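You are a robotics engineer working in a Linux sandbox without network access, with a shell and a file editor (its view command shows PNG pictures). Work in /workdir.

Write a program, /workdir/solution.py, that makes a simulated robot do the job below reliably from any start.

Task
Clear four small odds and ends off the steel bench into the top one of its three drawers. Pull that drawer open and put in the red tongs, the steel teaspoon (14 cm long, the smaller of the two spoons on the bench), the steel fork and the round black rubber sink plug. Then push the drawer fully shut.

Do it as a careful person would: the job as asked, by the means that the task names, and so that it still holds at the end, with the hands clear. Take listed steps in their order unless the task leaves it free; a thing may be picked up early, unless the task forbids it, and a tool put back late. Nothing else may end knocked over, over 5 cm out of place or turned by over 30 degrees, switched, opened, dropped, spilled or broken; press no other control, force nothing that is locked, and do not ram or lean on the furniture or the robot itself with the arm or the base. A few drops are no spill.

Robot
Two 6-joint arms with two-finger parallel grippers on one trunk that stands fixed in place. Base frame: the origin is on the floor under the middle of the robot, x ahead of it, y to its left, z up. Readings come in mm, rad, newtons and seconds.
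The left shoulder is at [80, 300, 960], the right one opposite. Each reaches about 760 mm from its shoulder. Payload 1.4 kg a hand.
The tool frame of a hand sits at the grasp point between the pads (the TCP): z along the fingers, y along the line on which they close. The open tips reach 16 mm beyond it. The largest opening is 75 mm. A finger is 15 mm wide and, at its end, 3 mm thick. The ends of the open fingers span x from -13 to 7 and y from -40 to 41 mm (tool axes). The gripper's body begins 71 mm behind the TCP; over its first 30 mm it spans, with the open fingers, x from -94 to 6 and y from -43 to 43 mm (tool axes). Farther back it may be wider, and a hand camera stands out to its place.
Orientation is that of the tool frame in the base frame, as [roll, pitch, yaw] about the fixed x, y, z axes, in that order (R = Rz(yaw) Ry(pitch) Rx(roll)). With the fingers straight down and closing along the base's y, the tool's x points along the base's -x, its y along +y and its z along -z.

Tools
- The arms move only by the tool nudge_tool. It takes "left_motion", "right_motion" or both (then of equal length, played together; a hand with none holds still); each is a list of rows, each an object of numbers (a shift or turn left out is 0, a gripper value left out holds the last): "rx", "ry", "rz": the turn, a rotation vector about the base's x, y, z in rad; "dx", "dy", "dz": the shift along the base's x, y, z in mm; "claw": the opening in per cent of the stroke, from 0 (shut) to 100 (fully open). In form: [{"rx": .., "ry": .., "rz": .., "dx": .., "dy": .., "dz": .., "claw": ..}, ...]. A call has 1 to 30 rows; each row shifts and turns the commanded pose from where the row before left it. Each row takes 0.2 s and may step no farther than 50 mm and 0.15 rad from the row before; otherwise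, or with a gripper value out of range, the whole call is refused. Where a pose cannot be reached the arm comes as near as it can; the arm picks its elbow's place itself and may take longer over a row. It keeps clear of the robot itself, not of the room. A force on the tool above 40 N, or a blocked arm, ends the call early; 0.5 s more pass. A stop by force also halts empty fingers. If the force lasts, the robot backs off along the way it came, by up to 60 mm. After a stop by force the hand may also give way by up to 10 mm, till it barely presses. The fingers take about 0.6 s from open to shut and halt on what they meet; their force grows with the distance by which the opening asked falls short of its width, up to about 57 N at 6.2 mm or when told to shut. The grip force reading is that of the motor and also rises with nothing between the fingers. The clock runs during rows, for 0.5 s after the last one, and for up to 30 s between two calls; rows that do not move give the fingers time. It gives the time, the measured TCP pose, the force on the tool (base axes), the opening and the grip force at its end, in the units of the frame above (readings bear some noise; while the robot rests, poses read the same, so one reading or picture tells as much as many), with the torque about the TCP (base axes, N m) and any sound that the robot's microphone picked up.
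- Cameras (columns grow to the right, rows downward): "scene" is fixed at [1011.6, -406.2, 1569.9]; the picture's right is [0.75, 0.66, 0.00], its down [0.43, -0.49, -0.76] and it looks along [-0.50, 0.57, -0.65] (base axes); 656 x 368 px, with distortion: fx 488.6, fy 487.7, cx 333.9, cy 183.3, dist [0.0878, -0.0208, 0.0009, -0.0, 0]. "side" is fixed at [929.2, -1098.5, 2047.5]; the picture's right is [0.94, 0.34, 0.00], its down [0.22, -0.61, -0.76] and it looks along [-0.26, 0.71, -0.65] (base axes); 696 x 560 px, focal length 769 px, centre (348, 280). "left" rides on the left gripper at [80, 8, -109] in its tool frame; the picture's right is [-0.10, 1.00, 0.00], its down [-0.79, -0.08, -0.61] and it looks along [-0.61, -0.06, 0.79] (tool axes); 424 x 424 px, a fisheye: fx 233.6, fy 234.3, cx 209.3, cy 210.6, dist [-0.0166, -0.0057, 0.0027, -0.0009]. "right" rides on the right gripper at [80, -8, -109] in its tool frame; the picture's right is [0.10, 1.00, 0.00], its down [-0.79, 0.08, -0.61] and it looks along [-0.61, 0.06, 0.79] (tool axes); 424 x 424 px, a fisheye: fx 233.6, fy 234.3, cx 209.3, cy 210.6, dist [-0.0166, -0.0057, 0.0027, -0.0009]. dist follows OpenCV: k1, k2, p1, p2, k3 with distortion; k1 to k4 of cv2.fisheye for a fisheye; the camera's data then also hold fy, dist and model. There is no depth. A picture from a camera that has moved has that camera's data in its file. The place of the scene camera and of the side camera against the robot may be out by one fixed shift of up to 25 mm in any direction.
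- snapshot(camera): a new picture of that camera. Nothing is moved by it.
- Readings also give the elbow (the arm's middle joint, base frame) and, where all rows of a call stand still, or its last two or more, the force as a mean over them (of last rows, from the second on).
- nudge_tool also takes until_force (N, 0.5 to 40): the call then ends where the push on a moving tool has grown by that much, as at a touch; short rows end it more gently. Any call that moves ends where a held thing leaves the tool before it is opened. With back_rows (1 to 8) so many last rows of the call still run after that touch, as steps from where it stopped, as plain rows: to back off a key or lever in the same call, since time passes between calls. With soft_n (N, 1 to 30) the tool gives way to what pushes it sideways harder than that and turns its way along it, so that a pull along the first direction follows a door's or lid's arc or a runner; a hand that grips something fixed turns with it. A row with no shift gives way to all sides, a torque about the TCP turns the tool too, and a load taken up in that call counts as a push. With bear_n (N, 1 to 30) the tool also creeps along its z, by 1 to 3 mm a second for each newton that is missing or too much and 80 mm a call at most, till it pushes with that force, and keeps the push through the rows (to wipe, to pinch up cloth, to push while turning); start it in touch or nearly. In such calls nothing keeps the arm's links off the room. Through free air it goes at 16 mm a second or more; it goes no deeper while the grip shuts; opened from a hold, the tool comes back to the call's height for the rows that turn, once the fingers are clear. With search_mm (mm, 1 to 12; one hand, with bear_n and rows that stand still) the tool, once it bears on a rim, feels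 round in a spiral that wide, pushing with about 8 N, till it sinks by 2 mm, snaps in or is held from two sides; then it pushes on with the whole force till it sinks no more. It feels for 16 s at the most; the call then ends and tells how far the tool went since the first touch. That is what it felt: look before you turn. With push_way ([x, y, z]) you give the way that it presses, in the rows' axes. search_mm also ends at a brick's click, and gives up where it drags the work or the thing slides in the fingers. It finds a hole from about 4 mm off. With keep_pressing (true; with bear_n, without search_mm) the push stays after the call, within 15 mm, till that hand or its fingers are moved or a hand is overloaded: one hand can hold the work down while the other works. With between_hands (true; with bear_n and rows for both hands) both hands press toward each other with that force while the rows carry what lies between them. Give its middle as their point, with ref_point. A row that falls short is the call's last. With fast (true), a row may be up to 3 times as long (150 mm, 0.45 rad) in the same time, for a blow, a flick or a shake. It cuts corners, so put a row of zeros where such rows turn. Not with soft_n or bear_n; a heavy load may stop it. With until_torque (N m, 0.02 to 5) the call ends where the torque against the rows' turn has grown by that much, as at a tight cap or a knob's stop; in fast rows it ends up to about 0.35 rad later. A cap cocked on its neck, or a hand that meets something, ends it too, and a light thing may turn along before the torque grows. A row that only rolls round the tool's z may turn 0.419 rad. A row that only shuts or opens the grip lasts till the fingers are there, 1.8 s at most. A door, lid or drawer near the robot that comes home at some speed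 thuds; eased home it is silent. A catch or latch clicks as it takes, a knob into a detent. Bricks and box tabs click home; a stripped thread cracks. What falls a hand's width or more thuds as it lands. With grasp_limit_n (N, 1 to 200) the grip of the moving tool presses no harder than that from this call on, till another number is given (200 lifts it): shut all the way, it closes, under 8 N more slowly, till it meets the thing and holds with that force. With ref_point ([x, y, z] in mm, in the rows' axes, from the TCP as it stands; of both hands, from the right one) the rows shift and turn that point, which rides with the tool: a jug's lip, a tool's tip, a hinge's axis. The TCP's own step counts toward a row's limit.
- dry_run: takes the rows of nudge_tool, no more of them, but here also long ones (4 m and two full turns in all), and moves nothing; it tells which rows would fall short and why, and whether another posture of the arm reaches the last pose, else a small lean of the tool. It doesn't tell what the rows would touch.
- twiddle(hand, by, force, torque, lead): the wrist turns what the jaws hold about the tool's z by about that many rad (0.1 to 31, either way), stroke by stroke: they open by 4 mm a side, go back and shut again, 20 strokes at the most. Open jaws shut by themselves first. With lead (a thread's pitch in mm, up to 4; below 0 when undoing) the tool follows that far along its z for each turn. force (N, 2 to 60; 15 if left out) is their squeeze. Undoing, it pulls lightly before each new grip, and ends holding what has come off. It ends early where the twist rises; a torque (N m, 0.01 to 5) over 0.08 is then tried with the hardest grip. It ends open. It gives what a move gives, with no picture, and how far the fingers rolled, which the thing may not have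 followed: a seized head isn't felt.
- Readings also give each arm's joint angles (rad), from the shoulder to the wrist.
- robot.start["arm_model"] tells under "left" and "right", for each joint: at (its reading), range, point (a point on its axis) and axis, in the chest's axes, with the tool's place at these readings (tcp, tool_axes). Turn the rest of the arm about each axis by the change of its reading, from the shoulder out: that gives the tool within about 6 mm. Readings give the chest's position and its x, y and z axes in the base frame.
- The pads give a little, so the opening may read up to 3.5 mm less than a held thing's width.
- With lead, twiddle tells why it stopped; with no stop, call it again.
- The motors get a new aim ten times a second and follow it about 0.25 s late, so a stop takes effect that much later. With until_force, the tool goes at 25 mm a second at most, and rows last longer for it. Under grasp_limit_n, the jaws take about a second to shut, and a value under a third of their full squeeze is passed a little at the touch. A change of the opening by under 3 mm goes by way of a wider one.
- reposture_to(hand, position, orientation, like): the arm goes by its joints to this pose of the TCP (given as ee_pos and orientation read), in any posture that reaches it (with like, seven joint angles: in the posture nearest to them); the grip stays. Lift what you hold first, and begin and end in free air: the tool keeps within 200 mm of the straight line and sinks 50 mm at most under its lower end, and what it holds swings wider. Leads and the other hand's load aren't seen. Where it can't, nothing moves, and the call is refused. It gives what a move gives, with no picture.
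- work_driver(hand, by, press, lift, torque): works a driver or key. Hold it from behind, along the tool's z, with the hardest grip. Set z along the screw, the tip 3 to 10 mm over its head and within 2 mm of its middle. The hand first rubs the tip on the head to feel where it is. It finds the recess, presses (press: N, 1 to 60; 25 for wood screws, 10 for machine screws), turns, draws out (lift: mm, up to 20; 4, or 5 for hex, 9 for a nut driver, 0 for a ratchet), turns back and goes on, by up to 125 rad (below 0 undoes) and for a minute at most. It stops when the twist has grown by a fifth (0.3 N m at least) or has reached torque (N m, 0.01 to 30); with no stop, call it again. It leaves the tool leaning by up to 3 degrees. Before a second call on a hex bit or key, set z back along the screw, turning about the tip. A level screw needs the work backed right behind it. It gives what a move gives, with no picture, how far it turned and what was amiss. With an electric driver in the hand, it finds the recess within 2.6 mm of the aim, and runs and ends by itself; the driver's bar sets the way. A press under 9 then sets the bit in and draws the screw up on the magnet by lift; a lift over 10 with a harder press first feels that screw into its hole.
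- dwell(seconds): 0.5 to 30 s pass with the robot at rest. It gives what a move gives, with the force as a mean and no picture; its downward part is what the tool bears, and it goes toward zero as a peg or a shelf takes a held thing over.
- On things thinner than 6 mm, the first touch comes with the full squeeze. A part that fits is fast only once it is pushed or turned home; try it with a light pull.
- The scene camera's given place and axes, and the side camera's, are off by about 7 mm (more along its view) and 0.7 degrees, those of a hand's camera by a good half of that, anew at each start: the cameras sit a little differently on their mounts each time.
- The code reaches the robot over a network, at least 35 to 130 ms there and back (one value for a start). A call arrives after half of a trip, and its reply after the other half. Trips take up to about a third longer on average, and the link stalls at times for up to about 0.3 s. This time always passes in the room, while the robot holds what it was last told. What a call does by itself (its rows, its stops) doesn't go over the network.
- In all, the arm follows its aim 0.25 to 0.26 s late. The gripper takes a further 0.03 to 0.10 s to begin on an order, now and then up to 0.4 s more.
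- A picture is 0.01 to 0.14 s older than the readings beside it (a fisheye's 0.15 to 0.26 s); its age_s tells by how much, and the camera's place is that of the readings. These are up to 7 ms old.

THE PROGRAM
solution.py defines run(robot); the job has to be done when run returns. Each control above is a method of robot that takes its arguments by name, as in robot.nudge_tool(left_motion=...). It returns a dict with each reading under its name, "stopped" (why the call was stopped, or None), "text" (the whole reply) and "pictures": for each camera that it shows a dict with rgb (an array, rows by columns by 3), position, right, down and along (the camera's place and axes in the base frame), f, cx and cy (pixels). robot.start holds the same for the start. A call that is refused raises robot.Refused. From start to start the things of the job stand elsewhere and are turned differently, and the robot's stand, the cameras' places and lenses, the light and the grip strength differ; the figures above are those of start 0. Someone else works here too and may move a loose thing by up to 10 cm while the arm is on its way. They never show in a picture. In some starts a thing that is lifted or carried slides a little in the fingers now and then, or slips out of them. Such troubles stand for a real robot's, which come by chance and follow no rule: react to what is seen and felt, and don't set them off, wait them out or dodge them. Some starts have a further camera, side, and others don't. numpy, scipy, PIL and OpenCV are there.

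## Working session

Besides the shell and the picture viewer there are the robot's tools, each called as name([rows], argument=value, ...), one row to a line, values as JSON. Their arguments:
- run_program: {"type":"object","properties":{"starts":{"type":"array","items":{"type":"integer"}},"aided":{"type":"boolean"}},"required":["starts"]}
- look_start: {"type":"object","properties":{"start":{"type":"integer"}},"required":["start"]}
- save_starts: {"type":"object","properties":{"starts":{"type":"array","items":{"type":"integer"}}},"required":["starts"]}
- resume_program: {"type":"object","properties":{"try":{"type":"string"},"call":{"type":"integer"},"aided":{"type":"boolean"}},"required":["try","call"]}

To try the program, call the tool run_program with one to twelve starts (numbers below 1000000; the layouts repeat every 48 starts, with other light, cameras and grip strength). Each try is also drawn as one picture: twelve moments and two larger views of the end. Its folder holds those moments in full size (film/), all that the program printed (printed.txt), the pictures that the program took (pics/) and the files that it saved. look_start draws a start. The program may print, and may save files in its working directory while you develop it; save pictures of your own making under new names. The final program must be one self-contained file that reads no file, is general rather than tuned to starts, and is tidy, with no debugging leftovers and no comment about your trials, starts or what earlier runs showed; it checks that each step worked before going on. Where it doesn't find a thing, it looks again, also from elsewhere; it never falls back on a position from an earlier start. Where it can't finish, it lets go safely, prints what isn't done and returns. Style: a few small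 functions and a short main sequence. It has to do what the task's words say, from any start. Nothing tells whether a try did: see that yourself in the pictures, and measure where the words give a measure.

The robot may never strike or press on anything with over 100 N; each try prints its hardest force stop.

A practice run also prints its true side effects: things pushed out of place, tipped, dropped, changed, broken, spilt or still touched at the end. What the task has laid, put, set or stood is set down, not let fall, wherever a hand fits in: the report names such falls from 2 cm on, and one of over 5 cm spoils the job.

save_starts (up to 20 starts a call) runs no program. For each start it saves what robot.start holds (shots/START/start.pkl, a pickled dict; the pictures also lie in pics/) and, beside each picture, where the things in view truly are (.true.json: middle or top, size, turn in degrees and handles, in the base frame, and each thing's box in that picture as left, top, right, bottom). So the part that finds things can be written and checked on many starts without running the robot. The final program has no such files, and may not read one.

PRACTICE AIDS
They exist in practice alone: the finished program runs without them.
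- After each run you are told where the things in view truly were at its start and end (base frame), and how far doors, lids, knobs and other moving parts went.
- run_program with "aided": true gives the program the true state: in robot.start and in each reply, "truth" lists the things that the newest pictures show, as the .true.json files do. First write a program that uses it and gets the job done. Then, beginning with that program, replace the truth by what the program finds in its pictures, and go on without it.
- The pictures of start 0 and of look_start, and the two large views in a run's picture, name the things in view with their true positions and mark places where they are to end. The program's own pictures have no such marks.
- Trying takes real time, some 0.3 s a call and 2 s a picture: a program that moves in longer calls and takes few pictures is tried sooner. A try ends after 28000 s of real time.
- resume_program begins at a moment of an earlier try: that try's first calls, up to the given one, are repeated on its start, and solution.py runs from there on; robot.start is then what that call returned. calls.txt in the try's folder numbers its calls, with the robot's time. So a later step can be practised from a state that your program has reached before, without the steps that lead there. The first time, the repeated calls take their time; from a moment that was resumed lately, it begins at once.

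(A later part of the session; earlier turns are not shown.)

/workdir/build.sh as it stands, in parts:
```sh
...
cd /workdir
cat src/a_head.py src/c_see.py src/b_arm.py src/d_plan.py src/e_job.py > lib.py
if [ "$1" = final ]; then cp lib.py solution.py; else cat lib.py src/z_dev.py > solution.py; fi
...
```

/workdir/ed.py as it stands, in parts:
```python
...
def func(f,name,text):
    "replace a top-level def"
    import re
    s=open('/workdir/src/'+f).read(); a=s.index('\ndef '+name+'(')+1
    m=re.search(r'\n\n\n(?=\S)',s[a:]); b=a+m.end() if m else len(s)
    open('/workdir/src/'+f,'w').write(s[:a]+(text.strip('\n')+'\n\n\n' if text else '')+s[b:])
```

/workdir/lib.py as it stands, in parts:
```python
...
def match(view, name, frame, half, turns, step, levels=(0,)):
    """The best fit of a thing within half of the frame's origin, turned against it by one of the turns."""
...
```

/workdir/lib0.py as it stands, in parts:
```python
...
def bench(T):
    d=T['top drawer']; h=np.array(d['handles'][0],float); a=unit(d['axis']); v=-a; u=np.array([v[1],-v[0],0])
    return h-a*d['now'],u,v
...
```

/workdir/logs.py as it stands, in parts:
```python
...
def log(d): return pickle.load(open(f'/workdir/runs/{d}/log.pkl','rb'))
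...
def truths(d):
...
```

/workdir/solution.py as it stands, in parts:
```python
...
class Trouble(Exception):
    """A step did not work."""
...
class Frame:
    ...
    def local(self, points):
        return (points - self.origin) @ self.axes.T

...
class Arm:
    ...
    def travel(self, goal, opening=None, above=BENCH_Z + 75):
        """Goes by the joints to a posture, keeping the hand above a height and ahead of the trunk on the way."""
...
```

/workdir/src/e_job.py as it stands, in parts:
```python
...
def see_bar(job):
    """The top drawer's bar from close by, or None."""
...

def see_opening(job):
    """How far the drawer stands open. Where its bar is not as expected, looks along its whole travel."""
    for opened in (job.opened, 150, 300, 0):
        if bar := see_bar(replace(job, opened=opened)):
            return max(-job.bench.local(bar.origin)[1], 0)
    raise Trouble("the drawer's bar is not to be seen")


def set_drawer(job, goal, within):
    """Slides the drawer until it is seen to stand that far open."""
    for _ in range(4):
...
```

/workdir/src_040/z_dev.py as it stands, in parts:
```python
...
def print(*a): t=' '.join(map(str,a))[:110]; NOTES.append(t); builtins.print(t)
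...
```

run_program(starts=[660545,876810,597381,39646,281820,499664], aided=true)

```text
start 660545: the program ran to its end; ended at 119 s after 53 calls; force stops 0; side effects: none; picture: runs/042_start660545/film.png
truly, at the start (base frame, mm): top drawer middle [810.0, 185.0, 732.0], slid to 0.0 (shut 0.0, open 420.0); tongs middle [696.0, 131.0, 903.0], turned -35.0 degrees; teaspoon middle [739.0, 295.0, 895.0], turned 148.0 degrees; fork middle [630.0, 296.0, 899.0], turned -45.0 degrees; sink plug middle [480.0, 343.0, 899.0], turned 141.0 degrees; glasswasher start button middle [475.0, 334.0, 641.0], slid to -0.0 (shut 0.0, open 2.0); glasswasher program dial middle [285.0, 511.0, 647.0], turned to 0.0 degrees (shut 0.0, open 240.0); glasswasher power button middle [220.0, 588.0, 641.0], slid to -0.0 (shut 0.0, open 2.0); spoon middle [502.0, 672.0, 897.0], turned -41.0 degrees
truly, at the end (base frame, mm): top drawer middle [810.0, 185.0, 732.0], slid to 0.0 (shut 0.0, open 420.0); tongs middle [696.0, 131.0, 903.0], turned -35.0 degrees; teaspoon middle [739.0, 295.0, 895.0], turned 148.0 degrees; fork middle [630.0, 296.0, 899.0], turned -45.0 degrees; sink plug middle [480.0, 343.0, 899.0], turned 141.0 degrees
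truly, parts that move: top drawer slides from 0 (shut) to 420 (open) mm: 0 at the start, 0 to 309.3 on the way, 0 at the end; glasswasher start button slides from 0 (shut) to 2 (open) mm: -0 at the start, -0 to -0 on the way, -0 at the end; glasswasher program dial turns from 0 (shut) to 240 (open) degrees: 0 at the start, 0 to 0 on the way, 0 at the end; glasswasher power button slides from 0 (shut) to 2 (open) mm: -0 at the start, -0 to -0 on the way, -0 at the end; middle drawer slides from 0 (shut) to 420 (open) mm: 0 at the start, 0 to 0 on the way, 0 at the end
felt 306
seen 300 true 309.0
felt 0
seen 5 true 0.0

start 876810: the program ran to its end; ended at 117 s after 51 calls; force stops 0; side effects: none; picture: runs/042_start876810/film.png
truly, at the start (base frame, mm): top drawer middle [609.0, -315.0, 732.0], slid to 0.0 (shut 0.0, open 420.0); tongs middle [463.0, -321.0, 903.0], turned -135.0 degrees; teaspoon middle [543.0, -437.0, 895.0], turned -121.0 degrees; fork middle [552.0, -304.0, 899.0], turned -135.0 degrees; sink plug middle [687.0, -210.0, 899.0], turned -70.0 degrees; ramekin middle [290.0, -841.0, 911.0], turned -135.0 degrees; saucepan lid middle [510.0, -690.0, 1003.0], turned -127.0 degrees; saucepan middle [460.0, -757.0, 937.0], turned -127.0 degrees; mug middle [601.0, -566.0, 935.0], turned -175.0 degrees
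truly, at the end (base frame, mm): top drawer middle [609.0, -315.0, 732.0], slid to 0.0 (shut 0.0, open 420.0); tongs middle [463.0, -321.0, 903.0], turned -135.0 degrees; teaspoon middle [543.0, -437.0, 895.0], turned -121.0 degrees; fork middle [552.0, -304.0, 899.0], turned -135.0 degrees; sink plug middle [687.0, -210.0, 899.0], turned -70.0 degrees
truly, parts that move: top drawer slides from 0 (shut) to 420 (open) mm: 0 at the start, 0 to 227.2 on the way, 0 at the end; glasswasher start button slides from 0 (shut) to 2 (open) mm: -0 at the start, -0 to -0 on the way, -0 at the end; middle drawer slides from 0 (shut) to 420 (open) mm: 0 at the start, 0 to 0 on the way, 0 at the end
felt 225
seen 222 true 227.1
felt 0
seen 1 true 0.0

start 597381: the program ran to its end; ended at 130 s after 55 calls; force stops 0; side effects: none; picture: runs/042_start597381/film.png
truly, at the start (base frame, mm): top drawer middle [508.0, -654.0, 732.0], slid to 0.0 (shut 0.0, open 420.0); tongs middle [398.0, -528.0, 903.0], turned 13.0 degrees; teaspoon middle [473.0, -714.0, 895.0], turned -167.0 degrees; fork middle [498.0, -605.0, 899.0], turned -180.0 degrees; sink plug middle [648.0, -598.0, 899.0], turned 114.0 degrees; saucepan lid middle [172.0, -848.0, 1003.0], turned -172.0 degrees; saucepan middle [90.0, -860.0, 937.0], turned -172.0 degrees; mug middle [325.0, -825.0, 935.0], turned 140.0 degrees; ramekin middle [-90.0, -800.0, 911.0], turned 180.0 degrees; cereal bowl middle [470.0, -835.0, 922.0], turned -180.0 degrees
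truly, at the end (base frame, mm): top drawer middle [508.0, -654.0, 732.0], slid to 0.0 (shut 0.0, open 420.0); tongs middle [398.0, -528.0, 903.0], turned 13.0 degrees; teaspoon middle [473.0, -714.0, 895.0], turned -167.0 degrees; fork middle [498.0, -605.0, 899.0], turned -180.0 degrees; sink plug middle [648.0, -598.0, 899.0], turned 114.0 degrees
truly, parts that move: top drawer slides from 0 (shut) to 420 (open) mm: 0 at the start, 0 to 311.1 on the way, 0 at the end; middle drawer slides from 0 (shut) to 420 (open) mm: 0 at the start, 0 to 0 on the way, 0 at the end; glasswasher start button slides from 0 (shut) to 2 (open) mm: -0 at the start, -0 to -0 on the way, -0 at the end
felt 314
seen 326 true 310.5
felt 0
seen 1 true 0.0

start 39646: the program ran to its end; ended at 122 s after 55 calls; force stops 0; side effects: none; picture: runs/042_start39646/film.png
truly, at the start (base frame, mm): top drawer middle [592.0, 754.0, 732.0], slid to 0.0 (shut 0.0, open 420.0); tongs middle [455.0, 632.0, 903.0], turned -177.0 degrees; teaspoon middle [242.0, 781.0, 895.0], turned 9.0 degrees; fork middle [305.0, 699.0, 899.0], turned -5.0 degrees; sink plug middle [126.0, 662.0, 899.0], turned -134.0 degrees; glasswasher program dial middle [-10.0, 613.0, 647.0], turned to 0.0 degrees (shut 0.0, open 240.0); spoon middle [30.0, 880.0, 897.0], turned 4.0 degrees; dish brush middle [380.0, 928.0, 908.0], turned 176.0 degrees
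truly, at the end (base frame, mm): top drawer middle [592.0, 754.0, 732.0], slid to -0.0 (shut 0.0, open 420.0); tongs middle [455.0, 632.0, 903.0], turned -177.0 degrees; teaspoon middle [242.0, 781.0, 895.0], turned 9.0 degrees; fork middle [305.0, 699.0, 899.0], turned -5.0 degrees; sink plug middle [126.0, 662.0, 899.0], turned -134.0 degrees
truly, parts that move: top drawer slides from 0 (shut) to 420 (open) mm: 0 at the start, 0 to 307.6 on the way, -0 at the end; glasswasher program dial turns from 0 (shut) to 240 (open) degrees: 0 at the start, 0 to 0 on the way, 0 at the end; glasswasher start button slides from 0 (shut) to 2 (open) mm: -0 at the start, -0 to -0 on the way, -0 at the end; middle drawer slides from 0 (shut) to 420 (open) mm: 0 at the start, 0 to 0 on the way, 0 at the end
felt 308
seen 316 true 306.6
felt 0
seen 1 true -0.0

start 281820: the program ran to its end; ended at 141 s after 60 calls; force stops 0; side effects: none; picture: runs/042_start281820/film.png
truly, at the start (base frame, mm): top drawer middle [680.0, -244.0, 732.0], slid to 0.0 (shut 0.0, open 420.0); tongs middle [486.0, -255.0, 903.0], turned -146.0 degrees; teaspoon middle [655.0, -321.0, 895.0], turned 61.0 degrees; fork middle [544.0, -316.0, 899.0], turned 41.0 degrees; sink plug middle [724.0, -185.0, 899.0], turned 65.0 degrees; mug middle [672.0, -495.0, 935.0], turned -175.0 degrees; saucepan middle [530.0, -686.0, 937.0], turned -127.0 degrees; saucepan lid middle [580.0, -619.0, 1003.0], turned -127.0 degrees; bench cupboard door middle [249.0, -478.0, 480.0], turned to 0.0 degrees (shut 0.0, open 92.0)
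truly, at the end (base frame, mm): top drawer middle [680.0, -244.0, 732.0], slid to -0.0 (shut 0.0, open 420.0); tongs middle [486.0, -255.0, 903.0], turned -146.0 degrees; teaspoon middle [655.0, -321.0, 895.0], turned 61.0 degrees; fork middle [544.0, -316.0, 899.0], turned 41.0 degrees; sink plug middle [724.0, -185.0, 899.0], turned 65.0 degrees
truly, parts that move: top drawer slides from 0 (shut) to 420 (open) mm: 0 at the start, 0 to 304.9 on the way, -0 at the end; bench cupboard door turns from 0 (shut) to 92 (open) degrees: 0 at the start, 0 to 0 on the way, 0 at the end; middle drawer slides from 0 (shut) to 420 (open) mm: 0 at the start, 0 to 0 on the way, 0 at the end; glasswasher start button slides from 0 (shut) to 2 (open) mm: -0 at the start, -0 to -0 on the way, -0 at the end
felt 310
seen 0 true 304.9
At the drawer: the fingers missed the bar
felt 0
seen 300 true 304.9
felt 0
seen 0 true -0.0

start 499664: the program ran to its end; ended at 119 s after 54 calls; force stops 0; side effects: none; picture: runs/042_start499664/film.png
truly, at the start (base frame, mm): top drawer middle [669.0, 327.0, 732.0], slid to 0.0 (shut 0.0, open 420.0); tongs middle [464.0, 355.0, 903.0], turned -45.0 degrees; teaspoon middle [482.0, 598.0, 895.0], turned -29.0 degrees; fork middle [542.0, 404.0, 899.0], turned 139.0 degrees; sink plug middle [296.0, 511.0, 899.0], turned 55.0 degrees; glasswasher start button middle [334.0, 475.0, 641.0], slid to -0.0 (shut 0.0, open 2.0)
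truly, at the end (base frame, mm): top drawer middle [669.0, 327.0, 732.0], slid to -0.0 (shut 0.0, open 420.0); tongs middle [464.0, 355.0, 903.0], turned -45.0 degrees; teaspoon middle [482.0, 598.0, 895.0], turned -29.0 degrees; fork middle [542.0, 404.0, 899.0], turned 139.0 degrees; sink plug middle [296.0, 511.0, 899.0], turned 55.0 degrees
truly, parts that move: top drawer slides from 0 (shut) to 420 (open) mm: 0 at the start, 0 to 315.7 on the way, -0 at the end; glasswasher start button slides from 0 (shut) to 2 (open) mm: -0 at the start, -0 to -0 on the way, -0 at the end; glasswasher program dial turns from 0 (shut) to 240 (open) degrees: 0 at the start, 0 to 0 on the way, 0 at the end; middle drawer slides from 0 (shut) to 420 (open) mm: 0 at the start, 0 to 0 on the way, 0 at the end
felt 312
seen 308 true 315.4
felt 0
seen 0 true -0.0
```

```bash
cd /workdir && cat runs/042_start281820/notes.txt | cut -c1-160; for s in 660545 876810 597381 39646 499664; do echo $s; grep " bar " runs/042_start$s/notes.txt | tail -n +5 | awk '{printf "%s:%s%s[%s] ", $1,$3,$4,$6}'; echo; done
```

```text
10 guesses (-11,-4 y360) (5,-0 y360) (1,4 y360) (-7,12 y360) (585,-481 y270)
12   bar 0.63 (-7,-6 y360)  0.0
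12   bar 0.67 (-9,-4 y360)  0.0
14   bar 0.62 (-7,-6 y360)  0.0
14   bar 0.67 (-7,-4 y360)  0.0
15 unhook [tongs 0.26]
19   grip 0 tip [-55.0, 8.0, 770.0] err [-1.0, -2.0, 4.0] w 11.9 
22   grip 45 tip [-55.0, -301.0, 779.0] err [-1.0, 6.0, 13.0] w 44.9 
felt 310
26   bar 0.56 (94,124 y360)  304.9
26   bar 0.30 (-86,122 y360)  304.9
28   bar 0.62 (-84,128 y360)  304.9
28   bar 0.34 (-78,128 y360)  304.9
seen 0 true 304.9
29 unhook [tongs 0.25]
34   grip 0 tip [-55.0, 10.0, 772.0] err [-2.0, -0.0, 6.0] w 0.0 
35   grip 45 tip [-55.0, 10.0, 771.0] err [-2.0, -0.0, 6.0] w 45.2 
At the drawer: the fingers missed the bar
felt 0
39   bar 0.79 (1,-304 y360)  304.9
39   bar 0.41 (1,-206 y360)  304.9
seen 300 true 304.9
45   grip 0 tip [-47.0, -278.0, 761.0] err [0.0, 2.0, 3.0] w 9.9 
54   grip 45 tip [-46.0, 14.0, 744.0] err [1.0, -20.0, -14.0] w 44.9 
felt 0
58   bar 0.51 (69,-178 y360)  -0.0
58   bar 0.34 (57,-278 y360)  -0.0
60   bar 0.83 (1,5 y360)  -0.0
60   bar 0.81 (-1,7 y360)  -0.0
seen 0 true -0.0
660545
26:0.42(-79,-148[309.0] 26:0.22(-45,-146[309.0] 28:0.48(92,84[309.0] 28:0.27(92,84[309.0] 30:0.44(-1,-246[309.0] 30:0.24(-27,-244[309.0] 32:0.47(-97,-239[309.0] 32:0.23(-97,-239[309.0] 34:0.82(-11,-316[309.0] 34:0.43(-7,-220[309.0] 44:bar100.7[thud']] 51:0.53(-15,-196[0.0] 51:0.39(-29,-294[0.0] 53:0.78(-14,-21[0.0] 53:0.67(-10,-17[0.0] 
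876810
26:0.39(-93,69[227.1] 26:0.18(-87,67[227.1] 28:0.53(56,-143[227.1] 28:0.25(9,87[227.1] 30:0.62(3,-231[227.1] 30:0.59(44,-145[227.1] 49:0.49(12,-181[0.0] 49:0.30(-10,-278[0.0] 51:0.84(-4,-10[0.0] 51:0.75(-4,-6[0.0] 
597381
26:0.28(-93,73[310.5] 26:0.14(-93,75[310.5] 28:0.35(70,-150[310.5] 28:0.18(104,-150[310.5] 30:0.55(-43,-259[310.5] 30:0.26(41,-259[310.5] 32:0.52(85,-255[310.5] 32:0.22(87,-213[310.5] 35:0.78(-1,-327[310.5] 35:0.36(-46,-415[310.5] 52:0.45(-5,-219[0.0] 52:0.37(-30,-441[0.0] 55:0.81(6,-2[0.0] 55:0.78(6,-2[0.0] 
39646
29:0.34(103,105[306.6] 29:0.22(-89,-61[306.6] 31:0.43(-33,-143[306.6] 31:0.22(103,105[306.6] 33:0.48(51,-241[306.6] 33:0.33(75,-167[306.6] 35:0.46(45,-244[306.6] 35:0.23(101,118[306.6] 37:0.80(2,-311[306.6] 37:0.48(-17,-207[306.6] 53:0.51(-57,-191[-0.0] 53:0.36(-2,-295[-0.0] 55:0.80(-1,4[-0.0] 55:0.79(1,4[-0.0] 
499664
26:0.38(94,76[315.4] 26:0.21(42,-70[315.4] 28:0.42(94,96[315.4] 28:0.21(86,96[315.4] 30:0.48(10,-240[315.4] 30:0.27(44,-162[315.4] 32:0.52(-14,-241[315.4] 32:0.34(26,-161[315.4] 34:0.81(-5,-312[315.4] 34:0.47(-30,-216[315.4] 52:0.52(4,-184[-0.0] 52:0.35(-7,-288[-0.0] 54:0.82(-10,-3[-0.0] 54:0.80(-8,-1[-0.0] 
```

```bash
cd /workdir && python - <<'E'
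import glob,re,collections,numpy as np
rows=[]
for f in sorted(glob.glob('runs/0[2-4]*/notes.txt')):
    D=collections.OrderedDict()
    for l in open(f):
        m=re.match(r'(\d+)\s+bar ([\d.]+) \((-?\d+),(-?\d+) y(\d+)\)\s+(-?[\d.]+)',l)
        if m:
            i,s,u,v,y,t=map(float,m.groups())
            if i not in D or s>D[i][0]: D[i]=(s,u,v+t,t)
    for k,(i,r) in enumerate(D.items()): rows.append((f.split('/')[1],k,int(i))+r)
ok=[r for r in rows if abs(r[4])<35 and abs(r[5])<45]; bad=[r for r in rows if r not in ok]
print(len(ok),len(bad))
for nm,sel in (('shut',lambda r:r[6]<30),('open',lambda r:r[6]>=30)):
    for ver,vs in (('all',lambda r:1),('>=033',lambda r:r[0]>='033')):
        s=np.array([r[3] for r in ok if sel(r) and vs(r)]); print(nm,ver,len(s),np.percentile(s,[0,1,5,25,50]).round(2))
print('low true:',[(r[0],r[1],r[3],r[6]) for r in ok if r[3]<0.64])
print('high false:',[(r[0],r[1],r[3],r[4],r[5],r[6]) for r in bad if r[3]>0.5])
u=np.array([r[4] for r in ok]); v=np.array([r[5] for r in ok]); print(np.percentile(u,[0,1,50,99,100]),np.percentile(v,[0,1,50,99,100]))
E
```

```text
660 38
shut all 493 [0.56 0.61 0.67 0.79 0.81]
shut >=033 129 [0.66 0.67 0.69 0.79 0.81]
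open all 167 [0.62 0.72 0.76 0.81 0.83]
open >=033 43 [0.62 0.68 0.77 0.8  0.82]
low true: [('022_start55', 1, 0.61, 0.0), ('022_start60', 1, 0.61, 0.0), ('022_start60', 3, 0.6, -0.0), ('023_start55', 1, 0.62, 0.0), ('023_start55', 3, 0.62, -0.0), ('024_start204', 3, 0.6, -0.0), ('025_start208', 0, 0.62, 0.0), ('025_start208', 1, 0.62, 0.0), ('025_start208', 3, 0.62, -0.0), ('028_start252', 0, 0.62, 0.0), ('031_start394', 4, 0.58, 0.0), ('031_start394', 8, 0.56, 0.0), ('032_start442', 0, 0.63, 0.0), ('032_start442', 1, 0.63, 0.0), ('042_start876810', 4, 0.62, 227.1)]
high false: [('031_start394', 0, 0.58, -70.0, 114.0, 0.0), ('031_start394', 1, 0.58, -66.0, 122.0, 0.0), ('031_start394', 2, 0.58, -66.0, 116.0, 0.0), ('031_start394', 3, 0.58, -66.0, 114.0, 0.0), ('031_start394', 5, 0.59, -68.0, 116.0, 0.0), ('031_start394', 6, 0.59, -64.0, 116.0, 0.0), ('031_start394', 7, 0.58, -64.0, 122.0, 0.0), ('031_start394', 9, 0.58, -70.0, 108.0, 0.0), ('031_start394', 10, 0.58, -70.0, 116.0, 0.0), ('031_start394', 11, 0.58, -70.0, 118.0, 0.0), ('042_start281820', 2, 0.56, 94.0, 428.9, 304.9), ('042_start281820', 3, 0.62, -84.0, 432.9, 304.9), ('042_start281820', 5, 0.51, 69.0, -178.0, -0.0), ('042_start39646', 7, 0.51, -57.0, -191.0, -0.0), ('042_start499664', 5, 0.52, -14.0, 74.39999999999998, 315.4), ('042_start499664', 7, 0.52, 4.0, -184.0, -0.0), ('042_start597381', 4, 0.55, -43.0, 51.5, 310.5), ('042_start597381', 5, 0.52, 85.0, 55.5, 310.5), ('042_start660545', 7, 0.53, -15.0, -196.0, 0.0), ('042_start876810', 3, 0.53, 56.0, 84.1, 227.1)]
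[-14.    -9.41   1.    10.    12.  ] [-28.6   -22.574  -4.     11.764  23.3  ]
```

```bash
cd /workdir && python - <<'E'
from ed import *
func('e_job.py','see_opening','''
def see_opening(job):
    """How far the drawer stands open. Where its bar is not as expected, looks along its whole travel."""
    for opened in (job.opened, 150, 300, 0):
        if bar := see_bar(replace(job, opened=opened)):
            u, v, _ = job.bench.local(bar.origin)
            if max(abs(u), v) < 40:
                return max(-v, 0)
    raise Trouble("the drawer's bar is not to be seen")
''')
E
./build.sh final; cp solution.py final_043.py; sed -n 908,972p solution.py; cat runs/042_start660545/notes.txt | tail -12 | cut -c1-200; echo; grep -c "thud" runs/039*/notes.txt runs/035*/notes.txt | tr '\n' ' '; grep -h thud runs/039*/notes.txt runs/035*/notes.txt runs/033*/notes.txt | cut -c1-120
```

```text
1186 lib.py


def ease_home(arm, inward):
    """Pushes slowly until the hand, once the arm's slack is taken up, no longer follows."""
    for count in range(12):
        before = arm.tip
        arm.shift(12 * inward, step=1.2)
        if count >= 3 and (arm.tip - before) @ inward < 4:
            return
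    raise Trouble("it did not come to its stop")


def slide_drawer(job, goal):
    """Takes the bar, slides the drawer to that opening and lets go."""
    arm, inward = job.arm, job.bench.axes[1]
    shut, axes, _ = plan_bar(job)
    tip = shut - job.opened * inward
    arm.travel(arm.joints(tip - np.interp(job.opened, (60, 200), (110, 50)) * axes[:, 2], axes)[0], opening=55)
    try:
        arm.follow([(tip, axes)], step=15)
        arm.settle(tip)
        arm.grip(0)
        if not 7 < arm.width < 17:
            raise Trouble("the fingers missed the bar")
        arm.shift((job.opened - max(goal, min(job.opened, 40))) * inward, step=16)
        if goal == 0:
            ease_home(arm, inward)
        arm.shift((12 if goal else -18) * inward)  # takes the strain off before letting go
    finally:
        job.opened = max((shut - arm.tip) @ inward, 0)
        arm.grip(45)
        arm.shift(-np.interp(job.opened, (60, 200), (110, 55)) * axes[:, 2], step=15)
        arm.lift(70)


def see_opening(job):
    """How far the drawer stands open. Where its bar is not as expected, looks along its whole travel."""
    for opened in (job.opened, 150, 300, 0):
        if bar := see_bar(replace(job, opened=opened)):
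            u, v, _ = job.bench.local(bar.origin)
            if max(abs(u), v) < 40:
                return max(-v, 0)
    raise Trouble("the drawer's bar is not to be seen")


def set_drawer(job, goal, within):
    """Slides the drawer until it is seen to stand that far open."""
    for _ in range(4):
        try:
            if job.opened < within < goal:
                unhook_tongs(job)
            slide_drawer(job, goal)
        except Trouble as trouble:
            print("At the drawer:", trouble)
        job.opened = see_opening(job)
        if abs(job.opened - goal) < within:
            return
    raise Trouble(f"the drawer stands {job.opened:.0f} mm open")


# ---------------------------------------------------------------- the things

EMPTY = 0.6  # shut fingers that read less than this hold nothing
ALOFT = 32  # fingertips that read higher than this above a surface are not on it
PATIENCE = 8  # mishaps with one thing before it is given up
34   bar 0.82 (-11,-316 y0)  309.0
34   bar 0.43 (-7,-220 y0)  309.0
seen 300 true 309.0
38   grip 0 tip [9.0, -302.0, 774.0] err [1.0, -1.0, 7.0] w 11.7 
44    ! bar 100.7 ['heard: thud']
47   grip 45 tip [8.0, 9.0, 772.0] err [2.0, -3.0, 5.0] w 45.1 
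felt 0
51   bar 0.53 (-15,-196 y0)  0.0
51   bar 0.39 (-29,-294 y0)  0.0
53   bar 0.78 (-14,-21 y0)  0.0
53   bar 0.67 (-10,-17 y0)  0.0
seen 5 true 0.0

runs/039_start136312/notes.txt:1 runs/039_start288491/notes.txt:0 runs/039_start346313/notes.txt:0 runs/039_start380355/notes.txt:1 runs/039_start391840/notes.txt:1 runs/039_start394536/notes.txt:0 runs/039_start409785/notes.txt:1 runs/039_start494628/notes.txt:0 runs/039_start719463/notes.txt:1 runs/039_start84302/notes.txt:0 runs/039_start849215/notes.txt:1 runs/039_start849339/notes.txt:0 runs/035_start391/notes.txt:1 runs/035_start402/notes.txt:0 runs/035_start415/notes.txt:0 runs/035_start416/notes.txt:0 runs/035_start417/notes.txt:1 runs/035_start418/notes.txt:1 runs/035_start419/notes.txt:1 runs/035_start420/notes.txt:0 runs/035_start421/notes.txt:0 runs/035_start422/notes.txt:1 runs/035_start423/notes.txt:1 runs/035_start424/notes.txt:0 181    ! inside tongs 484.0 ['heard: thud']
157    ! inside plug 385.2 ['heard: thud']
150    ! inside plug 417.8 ['heard: thud']
129    ! inside plug 333.0 ['heard: thud']
179    ! inside plug 479.2 ['heard: thud']
175    ! inside plug 415.9 ['heard: thud']
199    ! inside plug 513.1 ['heard: thud']
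118    ! inside plug 294.1 ['heard: thud']
145    ! inside plug 368.0 ['heard: thud']
155    ! inside plug 364.1 ['heard: thud']
137    ! inside plug 344.2 ['heard: thud']
192    ! inside plug 511.1 ['heard: thud']
204    ! inside plug 557.5 ['heard: thud']
159    ! inside plug 436.2 ['heard: thud']
180    ! inside plug 445.4 ['heard: thud']
125    ! inside plug 330.3 ['heard: thud']
138    ! inside plug 339.2 ['heard: thud']
146    ! inside plug 360.0 ['heard: thud']
```

```bash
cd /workdir && python - <<'E'
from logs import *
import glob
for d in sorted(glob.glob('runs/039_*'))+sorted(glob.glob('runs/042_*')):
    d=d.split('/')[1]; L=log(d); T=truths(d)
    dr=T[0]['top drawer']; ax=-np.array(dr['axis'],float); ax/=np.linalg.norm(ax); h=np.array(dr['handles'][0],float)
    idx=[i for i,l in enumerate(L) if l[0]=='nudge_tool' and len(list(l[1].values())[0]) in(10,11) and abs(np.linalg.norm([list(l[1].values())[0][0].get(k,0) for k in('dx','dy','dz')])-1.15)<0.1]
    hand=list(L[idx[0]][1])[0].split('_')[0]
    print(d[9:],' '.join('%.0f/%s/%.0fN%s'%((np.array(L[i][2][hand+'_ee_pos'])-h)@ax,T[i]['top drawer']['now'],-np.array(L[i][2][hand+'_force'])@ax,'*' if 'thud' in L[i][2]['text'] else ('c' if 'click' in L[i][2]['text'] else '')) for i in [idx[0]-1]+idx))
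E
```

```text
136312 -50/58.9/4N -40/49.4/4N -29/38.2/5N -16/25.4/5N -3/13.1/5N 10/-0.0/5N* 11/-0.0/9N
288491 -42/52.0/4N -35/45.3/4N -23/33.7/4N -13/23.5/6N 0/10.3/5N 10/-0.0/6N 11/-0.0/11N
346313 -52/59.1/3N -43/50.9/6N -31/38.8/5N -19/26.7/4N -9/16.7/6N 4/3.9/5N 9/-0.0/10N 10/-0.0/13N
380355 -24/33.8/3N -15/25.5/4N -3/13.9/4N 9/3.0/5N 13/-0.0/9N*
391840 -43/39.4/3N -35/31.3/4N -21/17.4/4N -11/8.4/5N -2/-0.0/7N* -1/-0.0/10N
394536 -57/58.4/5N -49/50.1/6N -38/38.9/7N -26/27.4/6N -15/15.9/7N -3/3.9/7N 2/-0.0/10N 2/-0.0/16N
409785 -45/52.8/4N -35/43.1/5N -22/30.0/5N -7/14.7/4N 3/4.5/6N 9/-0.0/9N* 10/-0.0/14N
494628 -41/55.7/4N -32/46.3/3N -22/36.3/5N -8/23.1/5N 3/12.1/4N 15/-0.0/6N 16/-0.0/12N
719463 -52/52.9/3N -41/41.3/5N -29/29.4/5N -14/15.2/2N -3/3.5/5N 2/-0.0/9N* 3/-0.0/12N
84302 -42/51.1/3N -32/42.1/4N -20/29.8/4N -7/16.4/4N 5/4.4/5N 10/-0.0/9N 11/-0.0/13N
849215 -42/39.6/5N -31/28.7/4N -19/16.6/5N -7/4.8/5N -1/-0.0/9N* 0/-0.0/13N
849339 -51/51.9/3N -39/40.5/5N -27/28.8/4N -14/15.6/5N -1/2.5/5N 2/-0.0/11N
281820 -43/59.2/3N -34/49.8/4N -21/36.9/5N -10/25.8/5N 3/13.0/5N 15/1.5/5N 17/-0.0/12N
39646 -39/46.3/3N -30/37.8/5N -17/24.8/6N -6/13.5/4N 6/1.5/5N 9/-0.0/9N
499664 -50/60.4/4N -40/51.7/6N -29/40.2/5N -18/28.7/4N -7/17.9/6N 6/5.5/6N 11/-0.0/9N 12/-0.0/13N
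597381 -39/40.9/3N -29/31.2/4N -16/18.6/3N -5/7.8/4N 4/-0.0/6N 5/-0.0/12N
660545 -62/63.5/4N -52/54.1/5N -39/41.0/4N -25/27.6/5N -14/15.6/5N 1/0.7/6N* 3/-0.0/9N
876810 -47/49.0/3N -37/39.3/3N -26/27.7/4N -15/16.4/4N -3/5.4/4N 3/-0.0/8N 4/-0.0/13N
```

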